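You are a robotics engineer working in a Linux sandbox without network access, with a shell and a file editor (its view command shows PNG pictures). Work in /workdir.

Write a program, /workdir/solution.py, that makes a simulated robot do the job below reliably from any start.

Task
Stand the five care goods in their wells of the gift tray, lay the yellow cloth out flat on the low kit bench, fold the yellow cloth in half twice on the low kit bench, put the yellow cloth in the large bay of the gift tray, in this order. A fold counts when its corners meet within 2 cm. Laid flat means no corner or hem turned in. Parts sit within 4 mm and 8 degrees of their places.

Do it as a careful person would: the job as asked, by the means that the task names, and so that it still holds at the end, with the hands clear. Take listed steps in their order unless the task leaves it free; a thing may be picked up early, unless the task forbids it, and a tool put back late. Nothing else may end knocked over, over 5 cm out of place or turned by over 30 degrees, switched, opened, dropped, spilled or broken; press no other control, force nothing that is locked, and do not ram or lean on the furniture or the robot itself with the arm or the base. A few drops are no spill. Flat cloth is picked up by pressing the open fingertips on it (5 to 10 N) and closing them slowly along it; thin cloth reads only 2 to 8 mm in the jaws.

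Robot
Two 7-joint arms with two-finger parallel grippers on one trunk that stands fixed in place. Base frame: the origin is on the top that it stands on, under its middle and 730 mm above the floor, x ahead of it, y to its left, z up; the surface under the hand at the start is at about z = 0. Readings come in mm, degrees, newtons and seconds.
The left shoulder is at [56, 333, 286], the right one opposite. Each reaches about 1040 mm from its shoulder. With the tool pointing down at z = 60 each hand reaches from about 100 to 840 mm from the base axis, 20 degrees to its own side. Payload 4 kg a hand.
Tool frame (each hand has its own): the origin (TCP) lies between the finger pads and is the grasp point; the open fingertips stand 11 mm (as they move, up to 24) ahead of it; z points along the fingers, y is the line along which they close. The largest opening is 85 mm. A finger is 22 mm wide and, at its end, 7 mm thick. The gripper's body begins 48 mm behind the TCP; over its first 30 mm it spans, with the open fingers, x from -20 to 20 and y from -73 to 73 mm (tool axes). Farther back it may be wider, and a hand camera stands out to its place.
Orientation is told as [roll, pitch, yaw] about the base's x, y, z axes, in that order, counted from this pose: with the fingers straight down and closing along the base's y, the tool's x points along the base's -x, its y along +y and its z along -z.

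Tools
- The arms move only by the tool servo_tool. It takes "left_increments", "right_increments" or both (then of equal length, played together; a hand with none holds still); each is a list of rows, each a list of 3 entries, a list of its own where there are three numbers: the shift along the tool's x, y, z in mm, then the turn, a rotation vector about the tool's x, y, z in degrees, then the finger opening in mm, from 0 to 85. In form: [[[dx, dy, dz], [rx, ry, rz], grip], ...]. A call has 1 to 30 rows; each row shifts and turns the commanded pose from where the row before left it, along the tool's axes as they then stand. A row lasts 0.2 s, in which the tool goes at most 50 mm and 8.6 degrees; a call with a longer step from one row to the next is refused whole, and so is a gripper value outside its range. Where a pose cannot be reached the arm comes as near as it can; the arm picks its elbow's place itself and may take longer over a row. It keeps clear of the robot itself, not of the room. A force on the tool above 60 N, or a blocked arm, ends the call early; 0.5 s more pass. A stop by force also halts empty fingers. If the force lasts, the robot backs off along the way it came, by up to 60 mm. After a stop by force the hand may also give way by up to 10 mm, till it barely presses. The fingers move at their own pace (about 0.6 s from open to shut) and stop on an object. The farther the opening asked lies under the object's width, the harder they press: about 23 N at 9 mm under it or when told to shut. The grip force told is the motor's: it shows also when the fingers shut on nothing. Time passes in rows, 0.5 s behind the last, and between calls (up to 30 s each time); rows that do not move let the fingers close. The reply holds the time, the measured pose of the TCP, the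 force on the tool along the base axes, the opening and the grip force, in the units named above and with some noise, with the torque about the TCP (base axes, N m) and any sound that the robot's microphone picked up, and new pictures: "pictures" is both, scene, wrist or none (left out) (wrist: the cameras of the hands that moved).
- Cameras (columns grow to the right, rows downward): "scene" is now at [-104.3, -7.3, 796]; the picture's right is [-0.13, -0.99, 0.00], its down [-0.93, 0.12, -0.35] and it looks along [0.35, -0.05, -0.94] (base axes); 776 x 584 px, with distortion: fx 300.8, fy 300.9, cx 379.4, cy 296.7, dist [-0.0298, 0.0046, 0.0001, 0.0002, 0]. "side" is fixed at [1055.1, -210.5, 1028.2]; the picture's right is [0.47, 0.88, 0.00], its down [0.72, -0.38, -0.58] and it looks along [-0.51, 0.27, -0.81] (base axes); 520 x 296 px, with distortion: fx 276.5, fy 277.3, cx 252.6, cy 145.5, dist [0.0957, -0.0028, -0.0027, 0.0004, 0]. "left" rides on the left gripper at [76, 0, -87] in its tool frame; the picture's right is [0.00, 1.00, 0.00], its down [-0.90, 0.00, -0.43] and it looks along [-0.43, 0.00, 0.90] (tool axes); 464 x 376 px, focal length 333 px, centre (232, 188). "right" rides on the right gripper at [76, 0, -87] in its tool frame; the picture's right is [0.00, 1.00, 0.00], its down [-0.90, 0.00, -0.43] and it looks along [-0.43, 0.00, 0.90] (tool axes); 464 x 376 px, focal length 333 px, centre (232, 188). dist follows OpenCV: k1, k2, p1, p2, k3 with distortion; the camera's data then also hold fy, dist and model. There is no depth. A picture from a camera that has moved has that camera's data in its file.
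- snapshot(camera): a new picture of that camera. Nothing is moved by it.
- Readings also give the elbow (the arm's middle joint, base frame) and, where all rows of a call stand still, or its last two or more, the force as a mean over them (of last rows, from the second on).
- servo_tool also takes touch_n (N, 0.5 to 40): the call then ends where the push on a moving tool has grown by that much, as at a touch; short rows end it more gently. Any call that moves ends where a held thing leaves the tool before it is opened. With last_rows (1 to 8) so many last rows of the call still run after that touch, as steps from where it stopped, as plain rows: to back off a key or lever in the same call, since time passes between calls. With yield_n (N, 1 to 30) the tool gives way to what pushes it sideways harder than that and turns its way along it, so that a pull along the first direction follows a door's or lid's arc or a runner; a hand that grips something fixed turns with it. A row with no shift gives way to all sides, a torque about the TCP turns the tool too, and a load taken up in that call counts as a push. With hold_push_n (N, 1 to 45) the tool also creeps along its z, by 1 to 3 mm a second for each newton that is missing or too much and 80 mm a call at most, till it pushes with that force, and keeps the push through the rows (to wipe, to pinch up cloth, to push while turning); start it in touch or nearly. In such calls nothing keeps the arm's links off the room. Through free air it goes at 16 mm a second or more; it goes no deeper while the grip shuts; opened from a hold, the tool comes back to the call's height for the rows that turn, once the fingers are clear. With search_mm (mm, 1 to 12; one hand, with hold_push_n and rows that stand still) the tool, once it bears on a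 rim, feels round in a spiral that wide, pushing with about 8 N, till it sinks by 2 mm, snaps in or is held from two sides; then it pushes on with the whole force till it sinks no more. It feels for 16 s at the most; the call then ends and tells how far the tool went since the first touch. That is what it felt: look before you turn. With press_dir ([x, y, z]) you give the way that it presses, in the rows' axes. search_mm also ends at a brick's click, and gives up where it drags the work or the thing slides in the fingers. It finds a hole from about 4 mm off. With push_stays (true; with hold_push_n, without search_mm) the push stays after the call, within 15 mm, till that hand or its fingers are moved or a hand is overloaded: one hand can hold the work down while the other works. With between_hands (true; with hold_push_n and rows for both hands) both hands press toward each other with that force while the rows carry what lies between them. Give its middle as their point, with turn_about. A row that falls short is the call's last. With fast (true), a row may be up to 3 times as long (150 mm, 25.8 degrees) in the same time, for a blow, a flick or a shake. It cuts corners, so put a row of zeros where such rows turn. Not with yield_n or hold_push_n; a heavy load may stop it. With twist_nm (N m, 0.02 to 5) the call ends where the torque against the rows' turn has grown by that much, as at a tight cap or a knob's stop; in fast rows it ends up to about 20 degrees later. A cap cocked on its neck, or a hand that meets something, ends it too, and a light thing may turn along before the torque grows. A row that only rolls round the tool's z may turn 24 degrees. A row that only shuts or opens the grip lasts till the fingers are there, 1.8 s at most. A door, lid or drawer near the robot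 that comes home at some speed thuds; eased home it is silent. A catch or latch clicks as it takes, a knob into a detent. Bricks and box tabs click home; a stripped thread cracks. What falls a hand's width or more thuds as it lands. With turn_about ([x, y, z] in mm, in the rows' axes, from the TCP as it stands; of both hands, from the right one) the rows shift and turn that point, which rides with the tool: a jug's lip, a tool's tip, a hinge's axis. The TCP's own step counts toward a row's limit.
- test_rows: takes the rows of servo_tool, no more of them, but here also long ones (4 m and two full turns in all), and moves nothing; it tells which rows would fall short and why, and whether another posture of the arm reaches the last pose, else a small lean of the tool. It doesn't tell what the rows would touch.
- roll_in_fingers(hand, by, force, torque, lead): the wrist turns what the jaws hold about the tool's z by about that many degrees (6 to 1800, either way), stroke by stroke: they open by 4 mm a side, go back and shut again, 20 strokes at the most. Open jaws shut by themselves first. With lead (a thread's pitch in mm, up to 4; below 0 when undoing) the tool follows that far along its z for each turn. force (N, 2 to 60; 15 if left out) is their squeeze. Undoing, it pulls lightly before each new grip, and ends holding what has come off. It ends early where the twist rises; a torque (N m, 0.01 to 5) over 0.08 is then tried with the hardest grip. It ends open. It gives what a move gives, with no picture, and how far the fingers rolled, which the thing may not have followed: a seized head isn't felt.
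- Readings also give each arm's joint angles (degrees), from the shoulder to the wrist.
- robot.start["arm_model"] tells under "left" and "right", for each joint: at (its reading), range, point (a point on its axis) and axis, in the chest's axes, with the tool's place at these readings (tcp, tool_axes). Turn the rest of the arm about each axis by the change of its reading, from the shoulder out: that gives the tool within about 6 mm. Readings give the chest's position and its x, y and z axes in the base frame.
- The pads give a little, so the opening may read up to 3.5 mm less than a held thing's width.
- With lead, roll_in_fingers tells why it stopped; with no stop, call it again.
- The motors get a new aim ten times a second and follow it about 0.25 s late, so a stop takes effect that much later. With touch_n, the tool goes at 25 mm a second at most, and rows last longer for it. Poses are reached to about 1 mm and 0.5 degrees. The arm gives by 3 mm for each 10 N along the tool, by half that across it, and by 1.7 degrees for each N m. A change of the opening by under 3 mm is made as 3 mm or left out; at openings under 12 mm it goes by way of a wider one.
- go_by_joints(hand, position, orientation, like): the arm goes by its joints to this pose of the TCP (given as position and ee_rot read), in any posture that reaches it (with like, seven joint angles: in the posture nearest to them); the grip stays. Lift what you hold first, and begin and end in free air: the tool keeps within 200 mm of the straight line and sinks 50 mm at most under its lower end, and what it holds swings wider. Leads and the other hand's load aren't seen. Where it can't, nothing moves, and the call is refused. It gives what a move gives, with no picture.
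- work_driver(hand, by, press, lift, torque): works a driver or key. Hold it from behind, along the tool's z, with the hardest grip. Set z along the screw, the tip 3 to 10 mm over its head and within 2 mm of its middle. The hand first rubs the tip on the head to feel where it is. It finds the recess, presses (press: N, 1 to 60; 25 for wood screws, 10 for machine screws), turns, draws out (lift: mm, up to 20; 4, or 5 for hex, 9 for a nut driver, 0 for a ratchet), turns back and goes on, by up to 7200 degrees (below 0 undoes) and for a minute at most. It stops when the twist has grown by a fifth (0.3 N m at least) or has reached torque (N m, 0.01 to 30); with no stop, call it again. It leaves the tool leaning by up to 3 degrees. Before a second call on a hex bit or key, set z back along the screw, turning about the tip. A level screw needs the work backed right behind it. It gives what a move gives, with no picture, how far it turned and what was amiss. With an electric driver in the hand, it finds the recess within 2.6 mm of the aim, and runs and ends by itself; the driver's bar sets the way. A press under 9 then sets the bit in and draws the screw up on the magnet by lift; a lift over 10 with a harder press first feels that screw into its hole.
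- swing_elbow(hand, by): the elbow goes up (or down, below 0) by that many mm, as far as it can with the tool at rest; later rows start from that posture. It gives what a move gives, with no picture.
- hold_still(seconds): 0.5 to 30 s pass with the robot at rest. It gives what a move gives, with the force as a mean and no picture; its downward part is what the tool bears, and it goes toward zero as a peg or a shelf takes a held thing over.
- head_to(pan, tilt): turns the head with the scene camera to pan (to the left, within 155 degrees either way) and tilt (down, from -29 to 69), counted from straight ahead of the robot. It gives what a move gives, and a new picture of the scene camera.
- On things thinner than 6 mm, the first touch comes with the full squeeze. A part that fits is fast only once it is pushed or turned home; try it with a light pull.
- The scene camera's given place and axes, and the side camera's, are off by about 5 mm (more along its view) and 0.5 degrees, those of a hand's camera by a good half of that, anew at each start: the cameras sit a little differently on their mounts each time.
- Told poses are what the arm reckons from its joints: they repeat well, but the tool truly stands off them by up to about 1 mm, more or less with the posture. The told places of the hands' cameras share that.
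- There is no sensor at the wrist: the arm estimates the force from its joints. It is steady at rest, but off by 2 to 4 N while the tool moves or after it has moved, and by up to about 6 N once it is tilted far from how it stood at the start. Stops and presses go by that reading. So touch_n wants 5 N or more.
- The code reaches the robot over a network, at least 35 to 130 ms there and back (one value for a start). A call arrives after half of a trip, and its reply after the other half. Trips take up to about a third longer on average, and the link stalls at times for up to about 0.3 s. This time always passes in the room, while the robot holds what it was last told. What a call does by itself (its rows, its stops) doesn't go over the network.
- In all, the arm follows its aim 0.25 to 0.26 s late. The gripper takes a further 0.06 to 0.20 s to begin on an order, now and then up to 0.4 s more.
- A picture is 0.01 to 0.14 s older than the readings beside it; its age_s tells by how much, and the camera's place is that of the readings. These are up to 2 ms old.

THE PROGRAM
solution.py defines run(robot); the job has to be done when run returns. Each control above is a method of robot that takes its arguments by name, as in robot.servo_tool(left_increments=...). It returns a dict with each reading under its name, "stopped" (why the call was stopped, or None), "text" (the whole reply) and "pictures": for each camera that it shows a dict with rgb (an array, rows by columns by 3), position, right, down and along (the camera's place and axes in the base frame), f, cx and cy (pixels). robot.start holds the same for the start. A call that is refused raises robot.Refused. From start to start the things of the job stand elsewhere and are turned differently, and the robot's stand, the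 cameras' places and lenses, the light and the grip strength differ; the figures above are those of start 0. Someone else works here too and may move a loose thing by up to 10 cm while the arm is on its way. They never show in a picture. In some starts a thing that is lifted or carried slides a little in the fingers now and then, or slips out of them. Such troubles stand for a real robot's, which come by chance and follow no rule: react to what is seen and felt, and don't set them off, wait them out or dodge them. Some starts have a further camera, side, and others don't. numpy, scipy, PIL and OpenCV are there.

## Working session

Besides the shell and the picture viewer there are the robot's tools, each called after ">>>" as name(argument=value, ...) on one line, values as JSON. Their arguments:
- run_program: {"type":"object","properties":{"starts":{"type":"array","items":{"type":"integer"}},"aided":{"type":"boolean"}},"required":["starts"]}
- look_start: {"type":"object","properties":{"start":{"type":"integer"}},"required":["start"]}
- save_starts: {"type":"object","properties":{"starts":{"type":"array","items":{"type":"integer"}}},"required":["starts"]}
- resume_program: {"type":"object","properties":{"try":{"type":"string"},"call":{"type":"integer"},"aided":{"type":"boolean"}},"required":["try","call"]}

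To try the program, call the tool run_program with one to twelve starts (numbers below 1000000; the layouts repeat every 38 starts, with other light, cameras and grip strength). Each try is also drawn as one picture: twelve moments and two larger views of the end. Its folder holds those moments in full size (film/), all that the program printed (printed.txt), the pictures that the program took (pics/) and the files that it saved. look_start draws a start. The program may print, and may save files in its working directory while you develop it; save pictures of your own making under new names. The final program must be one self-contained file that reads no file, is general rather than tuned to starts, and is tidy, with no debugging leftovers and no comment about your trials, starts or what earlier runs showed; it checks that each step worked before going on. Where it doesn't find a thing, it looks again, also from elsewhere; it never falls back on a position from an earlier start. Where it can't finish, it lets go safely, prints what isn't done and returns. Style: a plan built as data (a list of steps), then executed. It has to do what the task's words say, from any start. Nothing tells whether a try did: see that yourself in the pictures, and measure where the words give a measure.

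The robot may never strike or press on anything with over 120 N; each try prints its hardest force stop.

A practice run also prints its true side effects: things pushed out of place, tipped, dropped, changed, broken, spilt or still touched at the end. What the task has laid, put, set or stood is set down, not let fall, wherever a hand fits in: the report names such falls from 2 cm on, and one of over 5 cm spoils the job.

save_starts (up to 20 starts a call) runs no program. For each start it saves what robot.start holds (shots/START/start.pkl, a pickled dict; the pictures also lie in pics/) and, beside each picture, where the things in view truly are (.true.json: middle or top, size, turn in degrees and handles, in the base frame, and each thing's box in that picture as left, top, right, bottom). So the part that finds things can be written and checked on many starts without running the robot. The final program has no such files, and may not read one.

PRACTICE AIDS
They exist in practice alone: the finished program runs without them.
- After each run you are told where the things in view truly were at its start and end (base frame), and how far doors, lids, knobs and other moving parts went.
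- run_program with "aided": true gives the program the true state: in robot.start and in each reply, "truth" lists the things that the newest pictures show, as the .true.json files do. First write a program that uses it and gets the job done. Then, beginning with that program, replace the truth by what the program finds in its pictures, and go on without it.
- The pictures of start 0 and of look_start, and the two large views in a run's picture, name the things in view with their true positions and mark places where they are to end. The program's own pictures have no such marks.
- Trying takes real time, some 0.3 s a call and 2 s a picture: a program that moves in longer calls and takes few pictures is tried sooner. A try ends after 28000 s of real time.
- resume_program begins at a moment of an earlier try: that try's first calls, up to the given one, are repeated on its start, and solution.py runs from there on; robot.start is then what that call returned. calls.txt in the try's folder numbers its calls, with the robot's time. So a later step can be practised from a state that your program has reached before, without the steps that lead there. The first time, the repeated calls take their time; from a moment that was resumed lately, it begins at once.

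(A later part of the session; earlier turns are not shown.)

>>> run_program(starts=[0,3,6,8,12,17,25,30], aided=true)

```text
start 0: the program ran to its end; ended at 352 s after 119 calls; force stops 0; side effects: none; picture: runs/016_start0/film.png
truly, at the start (base frame, mm): tin of table wax middle [458.0, 497.0, 22.0], turned 179.0 degrees; small oil bottle middle [564.0, 493.0, 17.0], turned -140.0 degrees; turned wax dauber middle [375.0, 619.0, 36.0], turned 57.0 degrees; blue filler stick middle [345.0, 651.0, 33.0], turned -49.0 degrees; red rubbing block middle [421.0, 690.0, 24.0], turned -90.0 degrees; yellow cloth middle [648.0, 372.0, 18.0], its own corners [[719.0, 419.0, 1.0], [616.0, 445.0, 1.0], [555.0, 298.0, 1.0], [738.0, 358.0, 5.0]], 29% lying open; low kit bench top [304.0, 92.0, 0.0], turned -135.0 degrees; large bay of the gift tray top [297.0, 396.0, 6.0], turned -135.0 degrees; care goods board middle [426.0, 592.0, 10.0], turned -136.0 degrees; gift tray middle [322.0, 371.0, 13.0], turned -135.0 degrees
truly, at the end (base frame, mm): tin of table wax middle [440.0, 346.0, 19.0], turned 56.0 degrees; small oil bottle middle [407.0, 311.0, 48.0], turned -79.0 degrees; turned wax dauber middle [379.0, 283.0, 33.0], turned -18.0 degrees; blue filler stick middle [360.0, 263.0, 30.0], turned -103.0 degrees; red rubbing block middle [340.0, 244.0, 21.0], turned -135.0 degrees; yellow cloth middle [648.0, 372.0, 18.0], its own corners [[719.0, 419.0, 1.0], [616.0, 445.0, 1.0], [555.0, 298.0, 1.0], [738.0, 358.0, 5.0]], 29% lying open; low kit bench top [304.0, 92.0, 0.0], turned -135.0 degrees; large bay of the gift tray top [298.0, 395.0, 6.0], turned -135.0 degrees; gift tray middle [323.0, 370.0, 13.0], turned -135.0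 degrees; care goods board middle [426.0, 592.0, 10.0], turned -136.0 degrees
True

start 3: the program ran to its end; ended at 927 s after 334 calls; force stops 0; side effects: none; picture: runs/016_start3/film.png
truly, at the start (base frame, mm): tin of table wax middle [402.0, 505.0, 22.0], turned 16.0 degrees; small oil bottle middle [583.0, 576.0, 42.0], turned -30.0 degrees; turned wax dauber middle [328.0, 576.0, 36.0], turned -167.0 degrees; blue filler stick middle [521.0, 589.0, 33.0], turned -27.0 degrees; red rubbing block middle [477.0, 638.0, 24.0], turned -1.0 degrees; yellow cloth middle [650.0, 428.0, 19.0], its own corners [[725.0, 500.0, 1.0], [608.0, 488.0, 1.0], [572.0, 379.0, 13.0], [763.0, 394.0, 3.0]], 29% lying open; low kit bench top [304.0, 92.0, 0.0], turned -135.0 degrees; large bay of the gift tray top [297.0, 396.0, 6.0], turned -135.0 degrees; care goods board middle [435.0, 583.0, 10.0], turned -135.0 degrees; gift tray middle [322.0, 371.0, 13.0], turned -135.0 degrees
truly, at the end (base frame, mm): tin of table wax middle [582.0, 269.0, 13.0], turned -120.0 degrees; small oil bottle middle [405.0, 315.0, 48.0], turned -97.0 degrees; turned wax dauber middle [377.0, 288.0, 33.0], turned -95.0 degrees; blue filler stick middle [356.0, 269.0, 30.0], turned 32.0 degrees; red rubbing block middle [336.0, 248.0, 21.0], turned -135.0 degrees; yellow cloth middle [650.0, 428.0, 19.0], its own corners [[725.0, 500.0, 1.0], [608.0, 488.0, 1.0], [572.0, 379.0, 13.0], [763.0, 394.0, 3.0]], 29% lying open; low kit bench top [304.0, 92.0, 0.0], turned -135.0 degrees; large bay of the gift tray top [297.0, 399.0, 6.0], turned -135.0 degrees; gift tray middle [321.0, 374.0, 13.0], turned -135.0 degrees; care goods board middle [435.0, 583.0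, 10.0], turned -135.0 degrees
False

start 6: the program ran to its end; ended at 346 s after 106 calls; force stops 0; side effects: none; picture: runs/016_start6/film.png
truly, at the start (base frame, mm): tin of table wax middle [399.0, 472.0, 22.0], turned -136.0 degrees; small oil bottle middle [473.0, 539.0, 51.0], turned -136.0 degrees; turned wax dauber middle [436.0, 624.0, 36.0], turned -24.0 degrees; blue filler stick middle [337.0, 490.0, 33.0], turned -134.0 degrees; red rubbing block middle [335.0, 650.0, 22.0], turned 24.0 degrees; yellow cloth middle [636.0, 311.0, 16.0], its own corners [[719.0, 371.0, 5.0], [583.0, 370.0, 1.0], [580.0, 312.0, 31.0], [718.0, 260.0, 5.0]], 22% lying open; low kit bench top [269.0, 57.0, 0.0], turned -135.0 degrees; large bay of the gift tray top [262.0, 361.0, 6.0], turned -135.0 degrees; care goods board middle [390.0, 551.0, 10.0], turned -136.0 degrees; gift tray middle [286.0, 336.0, 13.0], turned -135.0 degrees
truly, at the end (base frame, mm): tin of table wax middle [405.0, 314.0, 19.0], turned 45.0 degrees; small oil bottle middle [370.0, 279.0, 48.0], turned 52.0 degrees; turned wax dauber middle [342.0, 252.0, 33.0], turned 85.0 degrees; blue filler stick middle [321.0, 232.0, 30.0], turned -12.0 degrees; red rubbing block middle [300.0, 214.0, 21.0], turned -137.0 degrees; yellow cloth middle [636.0, 311.0, 16.0], its own corners [[719.0, 371.0, 5.0], [583.0, 370.0, 1.0], [580.0, 312.0, 31.0], [718.0, 260.0, 5.0]], 22% lying open; low kit bench top [269.0, 57.0, 0.0], turned -135.0 degrees; large bay of the gift tray top [263.0, 365.0, 6.0], turned -136.0 degrees; gift tray middle [287.0, 340.0, 13.0], turned -136.0 degrees; care goods board middle [390.0, 551.0, 10.0], turned -136.0 degrees
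True

start 8: the program ran to its end; ended at 338 s after 117 calls; force stops 0; side effects: none; picture: runs/016_start8/film.png
truly, at the start (base frame, mm): tin of table wax middle [482.0, 532.0, 22.0], turned -146.0 degrees; small oil bottle middle [382.0, 530.0, 51.0], turned 75.0 degrees; turned wax dauber middle [368.0, 645.0, 36.0], turned -80.0 degrees; blue filler stick middle [575.0, 571.0, 8.0], turned 46.0 degrees; red rubbing block middle [468.0, 694.0, 21.0], turned -79.0 degrees; yellow cloth middle [688.0, 380.0, 17.0], its own corners [[747.0, 449.0, 1.0], [637.0, 427.0, 1.0], [683.0, 343.0, 40.0], [764.0, 339.0, 1.0]], 29% lying open; low kit bench top [304.0, 92.0, 0.0], turned -135.0 degrees; large bay of the gift tray top [297.0, 396.0, 6.0], turned -135.0 degrees; care goods board middle [429.0, 594.0, 10.0], turned -132.0 degrees; gift tray middle [322.0, 371.0, 13.0], turned -135.0 degrees
truly, at the end (base frame, mm): tin of table wax middle [442.0, 345.0, 19.0], turned 101.0 degrees; small oil bottle middle [408.0, 312.0, 48.0], turned 113.0 degrees; turned wax dauber middle [380.0, 285.0, 33.0], turned -169.0 degrees; blue filler stick middle [361.0, 264.0, 30.0], turned 56.0 degrees; red rubbing block middle [340.0, 244.0, 21.0], turned -135.0 degrees; yellow cloth middle [688.0, 380.0, 17.0], its own corners [[747.0, 449.0, 1.0], [637.0, 427.0, 1.0], [683.0, 343.0, 40.0], [764.0, 339.0, 1.0]], 29% lying open; low kit bench top [304.0, 92.0, 0.0], turned -135.0 degrees; large bay of the gift tray top [299.0, 395.0, 6.0], turned -135.0 degrees; gift tray middle [323.0, 370.0, 13.0], turned -135.0 degrees; care goods board middle [429.0, 594.0, 10.0], turned -132.0 degrees
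True

start 12: the program ran to its end; ended at 334 s after 108 calls; force stops 0; side effects: none; picture: runs/016_start12/film.png
truly, at the start (base frame, mm): tin of table wax middle [432.0, 716.0, 19.0], turned -56.0 degrees; small oil bottle middle [610.0, 517.0, 17.0], turned 52.0 degrees; turned wax dauber middle [476.0, 548.0, 36.0], turned 41.0 degrees; blue filler stick middle [361.0, 605.0, 33.0], turned -56.0 degrees; red rubbing block middle [487.0, 647.0, 24.0], turned 53.0 degrees; yellow cloth middle [653.0, 378.0, 21.0], its own corners [[686.0, 463.0, 1.0], [594.0, 410.0, 1.0], [607.0, 312.0, 4.0], [775.0, 390.0, 4.0]], 28% lying open; low kit bench top [304.0, 92.0, 0.0], turned -135.0 degrees; large bay of the gift tray top [297.0, 396.0, 6.0], turned -135.0 degrees; care goods board middle [437.0, 580.0, 10.0], turned -131.0 degrees; gift tray middle [322.0, 371.0, 13.0], turned -135.0 degrees
truly, at the end (base frame, mm): tin of table wax middle [441.0, 348.0, 19.0], turned -38.0 degrees; small oil bottle middle [406.0, 313.0, 48.0], turned 27.0 degrees; turned wax dauber middle [379.0, 285.0, 33.0], turned 162.0 degrees; blue filler stick middle [359.0, 265.0, 30.0], turned -99.0 degrees; red rubbing block middle [339.0, 246.0, 21.0], turned 45.0 degrees; yellow cloth middle [653.0, 378.0, 21.0], its own corners [[686.0, 463.0, 1.0], [594.0, 410.0, 1.0], [607.0, 312.0, 4.0], [775.0, 390.0, 4.0]], 28% lying open; low kit bench top [304.0, 92.0, 0.0], turned -135.0 degrees; large bay of the gift tray top [297.0, 397.0, 6.0], turned -135.0 degrees; gift tray middle [322.0, 372.0, 13.0], turned -135.0 degrees; care goods board middle [437.0, 580.0, 10.0], turned -131.0 degrees
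True

start 17: the program ran to its end; ended at 691 s after 255 calls; force stops 0; side effects: none; picture: runs/016_start17/film.png
truly, at the start (base frame, mm): tin of table wax middle [409.0, 514.0, 22.0], turned 29.0 degrees; small oil bottle middle [583.0, 581.0, 42.0], turned 27.0 degrees; turned wax dauber middle [505.0, 413.0, 14.0], turned 48.0 degrees; blue filler stick middle [464.0, 598.0, 33.0], turned -136.0 degrees; red rubbing block middle [542.0, 646.0, 13.0], turned 23.0 degrees; yellow cloth middle [634.0, 384.0, 16.0], its own corners [[715.0, 446.0, 1.0], [596.0, 433.0, 1.0], [519.0, 257.0, 1.0], [715.0, 322.0, 2.0]], 37% lying open; low kit bench top [304.0, 92.0, 0.0], turned -135.0 degrees; large bay of the gift tray top [297.0, 396.0, 6.0], turned -135.0 degrees; gift tray middle [322.0, 371.0, 13.0], turned -135.0 degrees; care goods board middle [437.0, 578.0, 10.0], turned -136.0 degrees
truly, at the end (base frame, mm): tin of table wax middle [443.0, 344.0, 19.0], turned -171.0 degrees; small oil bottle middle [409.0, 310.0, 48.0], turned -14.0 degrees; turned wax dauber middle [381.0, 283.0, 33.0], turned 123.0 degrees; blue filler stick middle [361.0, 262.0, 30.0], turned -172.0 degrees; red rubbing block middle [342.0, 242.0, 21.0], turned 44.0 degrees; yellow cloth middle [634.0, 384.0, 16.0], its own corners [[715.0, 446.0, 1.0], [596.0, 433.0, 1.0], [519.0, 257.0, 1.0], [715.0, 322.0, 2.0]], 37% lying open; low kit bench top [304.0, 92.0, 0.0], turned -135.0 degrees; large bay of the gift tray top [300.0, 394.0, 6.0], turned -135.0 degrees; gift tray middle [325.0, 369.0, 13.0], turned -135.0 degrees; care goods board middle [437.0, 578.0, 10.0], turned -136.0 degrees
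True

start 25: the program ran to its end; ended at 331 s after 112 calls; force stops 0; side effects: none; picture: runs/016_start25/film.png
truly, at the start (base frame, mm): tin of table wax middle [475.0, 505.0, 22.0], turned -94.0 degrees; small oil bottle middle [468.0, 621.0, 51.0], turned 78.0 degrees; turned wax dauber middle [343.0, 611.0, 36.0], turned -62.0 degrees; blue filler stick middle [390.0, 477.0, 20.0], turned -80.0 degrees; red rubbing block middle [391.0, 687.0, 20.0], turned 81.0 degrees; yellow cloth middle [647.0, 441.0, 18.0], its own corners [[737.0, 504.0, 4.0], [605.0, 481.0, 1.0], [588.0, 437.0, 26.0], [730.0, 386.0, 5.0]], 23% lying open; low kit bench top [304.0, 92.0, 0.0], turned -135.0 degrees; large bay of the gift tray top [297.0, 396.0, 6.0], turned -135.0 degrees; care goods board middle [445.0, 576.0, 10.0], turned -139.0 degrees; gift tray middle [322.0, 371.0, 13.0], turned -135.0 degrees
truly, at the end (base frame, mm): tin of table wax middle [440.0, 346.0, 19.0], turned 154.0 degrees; small oil bottle middle [407.0, 312.0, 48.0], turned -49.0 degrees; turned wax dauber middle [380.0, 284.0, 33.0], turned 29.0 degrees; blue filler stick middle [360.0, 263.0, 30.0], turned -119.0 degrees; red rubbing block middle [339.0, 243.0, 21.0], turned 45.0 degrees; yellow cloth middle [647.0, 441.0, 18.0], its own corners [[737.0, 504.0, 4.0], [605.0, 481.0, 1.0], [588.0, 437.0, 26.0], [730.0, 386.0, 5.0]], 23% lying open; low kit bench top [304.0, 92.0, 0.0], turned -135.0 degrees; large bay of the gift tray top [298.0, 395.0, 6.0], turned -135.0 degrees; gift tray middle [322.0, 370.0, 13.0], turned -135.0 degrees; care goods board middle [445.0, 576.0, 10.0], turned -139.0 degrees
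True

start 30: the program ran to its end; ended at 554 s after 208 calls; force stops 0; side effects: none; picture: runs/016_start30/film.png
truly, at the start (base frame, mm): tin of table wax middle [452.0, 464.0, 22.0], turned 153.0 degrees; small oil bottle middle [571.0, 590.0, 42.0], turned -30.0 degrees; turned wax dauber middle [392.0, 604.0, 36.0], turned -70.0 degrees; blue filler stick middle [494.0, 670.0, 24.0], turned 117.0 degrees; red rubbing block middle [296.0, 617.0, 13.0], turned -17.0 degrees; yellow cloth middle [667.0, 394.0, 18.0], its own corners [[714.0, 469.0, 1.0], [629.0, 400.0, 1.0], [611.0, 295.0, 1.0], [769.0, 431.0, 3.0]], 31% lying open; low kit bench top [304.0, 92.0, 0.0], turned -135.0 degrees; large bay of the gift tray top [297.0, 396.0, 6.0], turned -135.0 degrees; care goods board middle [435.0, 570.0, 10.0], turned -134.0 degrees; gift tray middle [322.0, 371.0, 13.0], turned -135.0 degrees
truly, at the end (base frame, mm): tin of table wax middle [442.0, 349.0, 19.0], turned 61.0 degrees; small oil bottle middle [408.0, 313.0, 48.0], turned -55.0 degrees; turned wax dauber middle [380.0, 285.0, 33.0], turned -112.0 degrees; blue filler stick middle [360.0, 265.0, 30.0], turned -150.0 degrees; red rubbing block middle [340.0, 244.0, 21.0], turned -135.0 degrees; yellow cloth middle [667.0, 394.0, 18.0], its own corners [[714.0, 469.0, 1.0], [629.0, 400.0, 1.0], [611.0, 295.0, 1.0], [769.0, 431.0, 3.0]], 31% lying open; low kit bench top [304.0, 92.0, 0.0], turned -135.0 degrees; large bay of the gift tray top [298.0, 396.0, 6.0], turned -135.0 degrees; gift tray middle [323.0, 371.0, 13.0], turned -135.0 degrees; care goods board middle [435.0, 570.0, 10.0], turned -134.0 degrees
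True
```

```bash
cd /workdir; grep -v "^follow\|^note\|^carry\|^closed" runs/016_start3/log.txt | cut -c1-150 | sed 's/stopped in row.*//' | head -70; grep -c STRAIGHT runs/016*/log.txt
```

```text
tray [320.4, 371.5, -0.4] 45.4 0.9 [-0.2, 2.4, -2.5, -0.1, -0.3, -0.5]
MOVE bottle well 29.5 [582.0, 576.3, 56.2] lean 0 0 56.0
hover 0.8 [0.2, -0.0, 0.0]
held 0.3 37 [-5.1, 0.2, 22.2] [-0.2, -8.0, -0.0] true [-12.8, -0.1, 41.2] 0
down t74/116 |l [407, 315, 117] [0, 8, 45] F[1, 2, 2] w20.4 g41 
  over [0.5, 0.8, 33.6]
held 0.4 37 [-4.7, 0.3, 6.3] [-0.4, 0.4, -0.1] true [-11.1, 0.1, 18.9] 3
down t78/123 |l [402, 310, 117] [0, 8, 46] F[1, 1, 3] w20.4 g41 
  over [-0.6, -0.4, 26.7]
held 0.4 37 [-4.3, 0.4, 8.1] [-0.6, 1.3, -0.1] true [-7.4, -0.2, 12.8] 2
down t84/134 |l [399, 308, 106] [-1, 6, 45] F[0, 1, 3] w19.2 g41 
  over [-0.6, -0.2, 6.4]
  search [-1.2, 3.8, 3.8] 
MOVE dauber well 29.1 [327.2, 575.6, 60.6] lean 0 0 52.0
hover 0.8 [0.4, -0.2, 0.1]
held 0.4 37 [-1.0, 0.5, -0.3] [-0.3, -0.2, -0.0] true [-1.1, -0.3, -0.0] 0
down t141/222 |l [378, 284, 58] [0, 0, 45] F[2, 0, 2] w25.6 g40 
  over [0.4, -0.1, 1.2]
MOVE stick well 28.4 [520.3, 589.4, 52.2] lean 0 0 38.2
hover 0.8 [0.0, -0.4, 0.1]
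held 0.4 37 [-0.2, 0.1, 0.4] [0.0, -0.0, -0.0] true [-1.1, 0.0, 1.5] 0
down t195/286 |l [357, 265, 50] [0, 0, 45] F[0, 1, 2] w15.6 g41 
  over [-0.2, -0.4, 1.8]
MOVE block well 25.2 [475.7, 638.3, 44.9] lean 0 0 72.0
hover 0.9 [-0.0, -0.3, -0.1]
lost t236/335 |l [457, 586, 136] [0, 0, -42] F[0, 1, 0] w7.6 g3 
MOVE tin stand 20.8 [400.7, 505.3, 41.6] lean 0 0 72.0
hover 0.5 [0.2, -0.6, -0.1]
held 0.3 37 [0.4, 0.5, -0.8] [0.1, 8.1, -0.0] true [0.0, 0.0, 0.6] 0
down t292/406 |l [639, 237, 34] [0, -8, 60] F[0, 0, 0] w49.2 g40 
  over [-0.1, -0.5, 3.4]
MOVE tin stand 21.1 [638.9, 237.4, 32.6] lean 0 0 72.0
hover 0.7 [0.1, -0.3, 0.1]
MOVE block well 24.6 [466.5, 610.6, 49.6] lean 13 0 72.0
hover 0.8 [-0.1, 0.2, -0.2]
held 0.7 37 [-1.2, -0.1, 4.1] [0.1, -1.0, -0.2] true [1.4, 0.0, 0.5] 1
down t354/477 |l [337, 244, 54] [0, 1, 45] F[0, 1, 3] w50.4 g40 
  over [0.1, -0.4, 9.1]
  search [0.5, 4.6, -2.9] 
MOVE tin stand 21.1 [597.5, 277.1, 32.6] lean 0 0 72.0
hover 0.6 [0.4, 0.0, -0.2]
held 0.3 37 [0.7, 0.5, 0.1] [0.0, -8.0, 0.0] true [0.0, 0.3, 0.1] 0
down t398/530 |l [641, 244, 35] [0, 8, 60] F[1, 0, 2] w49.2 g41 
  over [-0.2, -0.0, 3.7]
MOVE tin stand 21.1 [637.9, 240.7, 32.5] lean 0 0 72.0
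hover 0.7 [0.0, 0.1, 0.1]
held 0.3 37 [0.3, 0.9, 0.1] [0.0, -0.3, 0.0] true [0.7, 0.6, 0.2] 0
down t432/571 |l [640, 241, 32] [0, 0, 60] F[0, 0, 3] w49.2 g41 
  over [1.0, 1.0, 0.1]
MOVE tin stand 21.1 [637.7, 240.8, 32.7] lean 0 0 72.0
hover 0.6 [-0.1, -0.6, 0.0]
held 0.3 37 [0.7, 0.8, 0.5] [0.1, 0.4, 0.0] true [1.1, 0.4, 0.8] 0
down t466/613 |l [640, 241, 33] [0, 0, 60] F[1, 1, 2] w49.2 g41 
  over [0.7, 0.1, 0.5]
MOVE tin stand 21.1 [638.5, 240.0, 32.8] lean 0 0 72.0
hover 0.6 [0.0, -0.6, 0.2]
held 0.3 37 [0.8, 0.6, 0.4] [0.2, 7.9, -0.0] true [1.2, 0.5, 0.8] 0
down t499/649 |l [638, 238, 37] [0, -8, 60] F[2, 0, 4] w48.8 g40 
  over [-0.0, -0.2, 3.9]
MOVE tin stand 21.1 [637.7, 240.3, 32.9] lean 0 0 72.0
hover 0.6 [0.2, -0.2, 0.2]
held 0.3 37 [0.9, 0.5, 0.6] [0.1, -8.7, 0.0] true [1.2, 0.2, 0.9] 0
down t532/686 |l [641, 243, 36] [0, 9, 60] F[2, 2, 2] w48.8 g41 
  over [-0.0, -0.6, 3.6]
MOVE tin stand 21.1 [637.7, 240.0, 32.6] lean 0 0 72.0
hover 0.6 [0.1, 0.2, 0.1]
held 0.3 37 [-0.2, 0.7, 0.5] [0.0, -0.1, -0.0] true [-0.1, -0.2, 1.2] 1
down t567/718 |l [639, 239, 33] [0, 0, 60] F[0, 2, 3] w48.8 g41 
  over [-0.0, -0.6, 0.5]
MOVE tin stand 21.1 [637.5, 239.3, 32.7] lean 0 0 72.0
runs/016_start0/log.txt:0
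runs/016_start12/log.txt:0
runs/016_start17/log.txt:2
runs/016_start25/log.txt:0
runs/016_start3/log.txt:1
runs/016_start30/log.txt:3
runs/016_start6/log.txt:0
runs/016_start8/log.txt:0
```

```bash
cd /workdir; grep "^tray\|STRAIGHT\|  ->\|^note tin" runs/016_start3/log.txt | head -8 | cut -c1-150; grep -h ^tray runs/016*/log.txt; for s in 17 30; do echo == $s; grep -v "^follow\|^note.*err \[-\?[01]\.., -\?[01]\.., -\?[012]\..\]\|^carry\|^closed\|^down" runs/016_start$s/log.txt | cut -c1-130 | sed 's/stopped in row.*//' | head -60; done
```

```text
tray [320.4, 371.5, -0.4] 45.4 0.9 [-0.2, 2.4, -2.5, -0.1, -0.3, -0.5]
note tin 250 0.4 [400.5, 505.4, 23.4] 0 err [-1.5, 0.4, 1.4] 0
note tin 15 0.4 [400.7, 505.3, 22.6] 0 err [-1.3, 0.3, 0.6] 0
note tin 15 0.4 [638.9, 237.4, 13.6] 0 err [-1.1, 0.4, 0.6] 0
note tin 15 0.2 [603.3, 271.9, 23.8] 10 err [4.3, -5.1, 10.8] 0
note tin 150 0.4 [597.5, 277.1, 13.6] 0 err [-1.5, 0.1, 0.6] 0
note tin 15 0.5 [637.9, 240.7, 13.5] 0 err [-1.1, 0.7, 0.5] 0
note tin 15 0.4 [637.7, 240.8, 13.7] 0 err [-1.3, 0.8, 0.7] 0
tray [322.0, 371.1, 0.2] 44.8 0.9 [0.1, 0.4, 5.7, -0.1, -0.0, 0.3]
tray [321.4, 370.8, 0.0] 45.1 0.9 [3.2, 2.2, 2.8, -0.2, 0.1, -0.2]
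tray [322.2, 370.3, -0.0] 44.5 0.9 [-0.8, 1.7, 0.3, 0.0, 0.1, 1.1]
tray [322.2, 371.1, -0.0] 44.9 0.9 [0.4, -0.2, 2.4, -0.1, -0.0, 0.2]
tray [320.4, 371.5, -0.4] 45.4 0.9 [-0.2, 2.4, -2.5, -0.1, -0.3, -0.5]
tray [321.3, 371.0, -0.0] 45.0 0.9 [-1.2, -2.1, -1.9, -0.1, 0.1, 0.1]
tray [286.7, 336.0, -0.3] 44.8 0.9 [-0.0, 2.5, -2.7, -0.1, 0.1, 0.2]
tray [322.1, 370.8, -0.5] 44.9 0.9 [-0.4, -1.5, -4.2, 0.1, -0.1, 0.1]
== 17
tray [322.2, 370.3, -0.0] 44.5 0.9 [-0.8, 1.7, 0.3, 0.0, 0.1, 1.1]
note bottle 250 0.4 [584.0, 577.8, 40.7] 0 err [1.0, -3.2, -1.3] 0
note dauber 250 0.6 [504.4, 409.9, 14.3] 92 err [-0.6, -3.1, 0.3] 93
note stick 250 0.5 [465.2, 596.0, 33.4] 0 err [1.2, -2.0, 0.4] 0
note block 250 0.5 [543.0, 643.3, 13.0] 91 err [1.0, -2.7, 0.0] 90
MOVE bottle well 29.5 [583.1, 579.6, 55.7] lean 0 0 56.0
hover 0.8 [0.2, 0.2, 0.1]
held 0.4 37 [-0.8, -0.6, -0.4] [-0.1, 0.4, -0.0] true [-1.2, -0.3, 0.0] 1
  over [0.0, -0.1, 0.5]
note block 15 0.6 [542.2, 643.5, 12.3] 90 err [0.2, -2.5, -0.7] 90
MOVE stick well 28.4 [464.4, 596.6, 51.8] lean 0 0 38.2
hover 0.8 [0.3, 0.3, 0.1]
held 0.4 37 [1.1, -0.0, -2.1] [-0.0, -0.5, -0.0] true [-0.7, -0.4, 0.2] 0
  over [0.5, 0.4, 14.3]
  search [-1.3, -1.8, 2.3] 
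MOVE tin well 25.6 [408.9, 513.0, 44.8] lean 0 0 72.0
hover 0.7 [-0.0, -0.2, 0.1]
held 0.3 37 [0.0, -0.1, -0.8] [-0.0, -8.5, -0.0] true [0.1, 0.1, 0.4] 0
  over [0.2, -0.2, 2.0]
MOVE dauber stand 13.2 [523.9, 392.7, 27.1] lean 39 55 52.0
hover 0.9 [0.5, -0.2, -0.1]
lost t189/275 |l [524, 390, 97] [-2, 38, -49] F[1, 0, -2] w0.0 g19 
MOVE dauber stand 13.4 [525.6, 391.4, 27.4] lean 39 55 52.0
hover 0.8 [0.3, 0.1, -0.1]
held 0.2 37 [-4.2, -0.2, -1.2] [0.0, 1.1, -0.1] true [0.8, -0.7, 1.4] 1
  over [1.1, 0.7, 1.7]
MOVE dauber well 29.3 [459.5, 159.7, 51.6] lean 0 0 52.0
hover 0.8 [-0.2, 0.2, 0.0]
lost t269/374 |l [385, 273, 171] [0, 0, 44] F[0, 0, -1] w0.0 g19 
note dauber 250 0.5 [525.9, 127.1, 14.7] 94 err [-1.1, -3.9, 0.7] 93
MOVE dauber stand 12.1 [506.3, 147.4, 26.8] lean 39 55 52.0
hover 0.8 [0.6, 0.9, -0.1]
held 0.4 37 [-0.4, 0.1, -1.2] [-0.0, 1.0, -0.0] true [1.3, 0.2, -2.2] 54
  over [-22.0, -3.4, 46.7]
held 0.5 37 [0.6, 0.1, -0.6] [-0.1, 0.9, -0.1] true [1.6, 0.2, -0.0] 54
  over [-20.6, -2.7, 76.8]
held 0.4 37 [1.1, 0.0, -0.8] [-0.1, 0.4, -0.1] true [1.4, 0.2, 0.1] 53
  over [-16.1, 10.8, 108.7]
note dauber 15 0.0
note dauber 150 0.6 [497.8, 159.3, 16.2] 94 err [-2.2, -0.7, 2.2] 93
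MOVE dauber stand 14.8 [470.7, 148.0, 27.4] lean 49 45 52.0
hover 0.8 [-0.9, 0.4, -0.3]
MOVE dauber stand 14.2 [473.7, 149.9, 28.6] lean 38 55 52.0
hover 0.9 [0.2, 0.7, 0.0]
STRAIGHTEN [-1.3, 57.7, -97.8, 121.8, -101.1, -103.4, 175.2]
  -> [25.1, 19.5, -4.9, 97.7, 1.6, 62.9, -0.7]
MOVE dauber stand 13.6 [472.2, 147.7, 25.5] lean 48 45 52.0
hover 0.7 [-0.5, 1.6, 0.1]
lost t416/543 |l [475, 148, 101] [-5, -48, 30] F[1, 1, -1] w0.0 g20 
note dauber 250 0.6 [463.2, 147.9, 13.2] 93 err [-0.8, -2.1, -0.8] 93
MOVE block lay 2.5 [545.7, 646.3, 29.4] lean 2 0 72.0
hover 1.0 [-0.3, 0.1, -0.1]
held 0.8 1 [-0.9, 0.0, -0.5] [0.1, -0.1, -0.0] true [-0.8, -0.7, 0.1] 92
  over [0.4, -0.5, 0.9]
MOVE block stand 14.6 [562.5, 161.2, 28.4] lean 34 55 72.0
hover 1.0 [-1.0, 0.8, -0.2]
held 0.6 1 [-0.2, 0.0, 1.1] [-0.2, -0.6, 0.3] true [-0.5, -1.7, 0.4] 1
  over [0.2, 0.0, -0.5]
MOVE block well 25.2 [575.2, 167.2, 35.1] lean 0 0 72.0
hover 0.8 [0.6, 0.4, -0.1]
== 30
tray [321.3, 371.0, -0.0] 45.0 0.9 [-1.2, -2.1, -1.9, -0.1, 0.1, 0.1]
MOVE bottle well 29.5 [570.4, 590.1, 56.3] lean 0 0 56.0
hover 0.8 [0.4, -0.1, 0.1]
held 0.4 37 [1.3, 0.1, 6.3] [-0.2, -0.8, -0.0] true [-0.6, 0.6, 7.6] 0
  over [-0.2, -0.6, 2.1]
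MOVE dauber well 29.4 [391.9, 604.3, 60.9] lean 0 0 52.0
hover 0.9 [0.3, -0.0, 0.1]
held 0.4 37 [1.4, 0.3, -1.6] [-0.2, -1.1, -0.0] true [0.1, 0.8, 0.4] 0
  over [-0.3, -0.6, 2.4]
MOVE stick well 28.4 [493.7, 669.6, 42.9] lean 0 0 38.2
hover 0.8 [-0.2, -0.0, 0.1]
held 0.7 1 [-0.3, -0.0, -0.1] [-0.0, 0.3, 0.0] true [-0.7, -0.6, 0.6] 0
  over [-0.1, 0.4, 0.5]
MOVE tin well 25.8 [452.0, 463.4, 44.4] lean 0 0 72.0
hover 0.6 [0.2, 0.5, 0.1]
held 0.4 37 [2.3, 0.2, -1.7] [-0.0, -7.1, 0.0] true [0.4, -0.1, 0.1] 0
  over [-0.3, 0.0, 4.8]
MOVE block stand 14.5 [281.6, 621.5, 28.9] lean 35 55 72.0
hover 1.0 [-0.3, 0.0, -0.3]
held 0.7 1 [0.2, 0.0, 0.1] [0.1, 2.4, -0.2] true [-1.0, 0.3, 1.2] 84
  over [-317.9, 411.2, 32.6]
held 0.9 1 [-0.4, 0.0, -0.8] [0.1, -1.5, -0.1] true [-0.5, 0.4, 1.0] 60
  over [-326.9, 375.0, 35.2]
lost t278/366 |l [242, 536, 96] [-42, 21, 104] F[1, 3, 0] w0.0 g23 
STRAIGHTEN [-157.3, 82.9, -100.9, 139.2, -125.5, -50.6, -87.5]
  -> [-60.3, 19.7, -3.3, 97.2, 1.4, 62.9, -0.7]
MOVE block stand 14.8 [277.8, 606.9, 29.0] lean 34 55 72.0
hover 0.9 [-0.5, 0.4, -0.2]
held 0.7 37 [3.8, 0.2, 6.6] [-0.0, 2.7, 0.1] true [4.5, 0.4, 6.5] 78
  over [-288.0, 381.6, 46.1]
held 0.8 1 [0.5, 0.1, -1.1] [0.1, 1.1, -0.1] true [1.0, 0.6, 0.2] 63
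  over [-296.5, 368.1, 55.2]
held 0.8 1 [-0.3, 0.1, -0.4] [0.0, -0.6, 0.0] true [0.1, 0.1, 0.3] 53
  over [-313.1, 359.5, 64.6]
STRAIGHTEN [-154.3, 79.0, -97.6, 139.2, -129.8, -47.7, -81.4]
  -> [-57.8, 19.8, -5.8, 97.3, 2.1, 62.9, -1.1]
note block 15 0.0
note block 150 0.0
note block 250 0.0 [337.6, 243.3, 23.3] 1 err [93.6, -211.7, 4.3] 90
MOVE block stand 11.8 [253.8, 443.4, 33.8] lean 38 55 72.0
hover 0.8 [0.3, 0.0, 0.1]
held 0.8 1 [-0.2, -0.0, 1.2] [-0.1, 4.7, 0.1] true [1.0, -0.5, 3.2] 4
  over [0.8, -0.3, 0.6]
MOVE block well 25.2 [576.9, 174.0, 35.7] lean 0 0 72.0
hover 0.9 [0.6, 0.1, 0.0]
lost t465/590 |l [477, 203, 125] [0, -1, 54] F[1, 1, -1] w0.0 g11 
STRAIGHTEN [-25.5, 45.3, -75.2, 97.4, 46.3, 74.1, 66.3]
  -> [16.2, 19.1, -0.9, 98.1, 0.3, 62.9, 0.4]
MOVE block well 25.2 [525.4, 183.2, 35.9] lean 0 0 72.0
hover 0.9 [0.2, -0.2, 0.1]
held 0.7 1 [0.4, -0.0, -1.5] [-0.0, 1.8, 0.0] true [-0.7, 0.5, -0.6] 1
  over [0.3, -0.6, 11.9]
  search [0.1, -0.5, 1.4] head pan, tilt: [-6.6, 68.6]
DONE True 554.1
```

```bash
cd /workdir; awk '{split($2,a,"t"); if (a[2]>=252 && a[2]<=282) print}' runs/016_start30/trace.txt | cut -c1-230; echo; awk '{split($2,a,"t"); if (a[2]>=305 && a[2]<=345) print}' runs/016_start17/trace.txt | cut -c1-230
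```

```text
84 t252 |l [330,532,115] [-24,-25,48] F[1,3,-1] w50.3 q[-115,59,-86,145,-80,-34,-85]  ['left'] 
86 t254 |l [326,533,111] [-28,-23,54] F[0,3,-1] w50.3 q[-116,61,-86,145,-80,-34,-89]   
92 t266 |l [251,572,64] [-42,6,86] F[2,2,-1] w50.3 q[-139,78,-78,137,-106,-32,-74] ['touch_n']  
93 t267 |l [252,572,94] [-42,6,86] F[0,3,-2] w50.3 q[-140,76,-84,136,-113,-36,-73]  ['left'] 
95 t270 |l [274,542,91] [-40,10,96] F[1,3,-1] w50.3 q[-134,77,-86,145,-90,-36,-113]   
101 t277 |l [242,536,66] [-42,21,104] F[2,4,-1] w35.9 q[-145,87,-82,144,-94,-37,-107] ['touch_n']  stopped in row 13 (left hand): the held thing left the tool; the commanded pose is now the
102 t278 |l [242,536,96] [-42,21,104] F[1,3,0] w0.0 q[-146,83,-88,144,-103,-38,-105]  ['left'] 
103 t280 |l [242,536,96] [-42,21,104] F[1,3,0] w85.1 q[-146,83,-88,144,-103,-38,-105]   
104 t282 |l [192,543,144] [-42,21,104] F[0,4,-1] w85.1 q[-157,83,-101,139,-126,-51,-88]   

111 t305 |l [482,168,66] [0,-40,-40] F[-2,-1,1] w52.4 q[31,41,33,140,-128,52,-25]   
112 t308 |l [506,147,27] [0,-39,-40] F[-2,-1,1] w52.4 q[33,49,30,135,-135,53,-25] ['touch_n']  
113 t309 |l [506,147,27] [0,-39,-40] F[-2,-1,0] w26.5 q[33,49,30,135,-135,53,-25]   
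114 t310 |l [506,147,37] [0,-39,-40] F[-1,-1,-3] w26.5 q[33,47,31,135,-133,51,-26]   
116 t317 |l [545,153,98] [-38,6,130] F[0,1,-1] w26.5 q[73,48,50,112,-177,-18,-174]  ['left'] 
117 t318 |l [546,154,99] [-37,7,130] F[-1,0,-1] w26.5 q[72,47,49,112,-177,-18,-174]   
118 t319 |l [546,155,99] [-37,7,130] F[0,0,-2] w26.5 q[72,48,49,112,-177,-18,-174] ['touch_n']  
119 t320 |l [547,155,130] [-37,7,130] F[0,0,-2] w26.5 q[73,44,51,110,-175,-22,-173]  ['left'] 
120 t321 |l [548,156,128] [-37,7,132] F[-1,0,-2] w26.5 q[73,44,51,110,-176,-23,-175]   
121 t322 |l [548,156,128] [-37,8,132] F[1,0,0] w26.5 q[73,44,51,110,-176,-23,-174] ['touch_n']  
122 t323 |l [549,157,159] [-37,8,132] F[0,2,-3] w26.5 q[74,41,52,109,-174,-27,-174]  ['left'] 
123 t324 |l [549,158,158] [-37,9,134] F[0,0,-2] w25.8 q[74,42,53,108,-175,-27,-176]   
125 t327 |l [553,170,159] [-35,11,136] F[0,1,-1] w25.8 q[72,40,53,110,-176,-25,-175] ['touch_n']  
126 t328 |l [553,170,159] [-35,11,136] F[1,1,-1] w31.6 q[72,40,53,110,-176,-25,-175]   
127 t330 |l [517,149,215] [-35,11,136] F[2,2,0] w37.7 q[84,34,60,109,-174,-35,-177]   
128 t332 |l [518,150,216] [-35,11,136] F[0,0,0] w85.3 q[83,34,60,109,-174,-35,-176]  ['left'] 
129 t333 |l [558,152,205] [-21,8,145] F[-1,0,-1] w85.3 q[53,31,33,94,-175,-48,-176]  ['left'] 
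130 t337 |l [531,122,184] [0,-6,47] F[0,1,-1] w85.3 q[15,34,-21,85,-160,-62,-88]  ['left'] 
```

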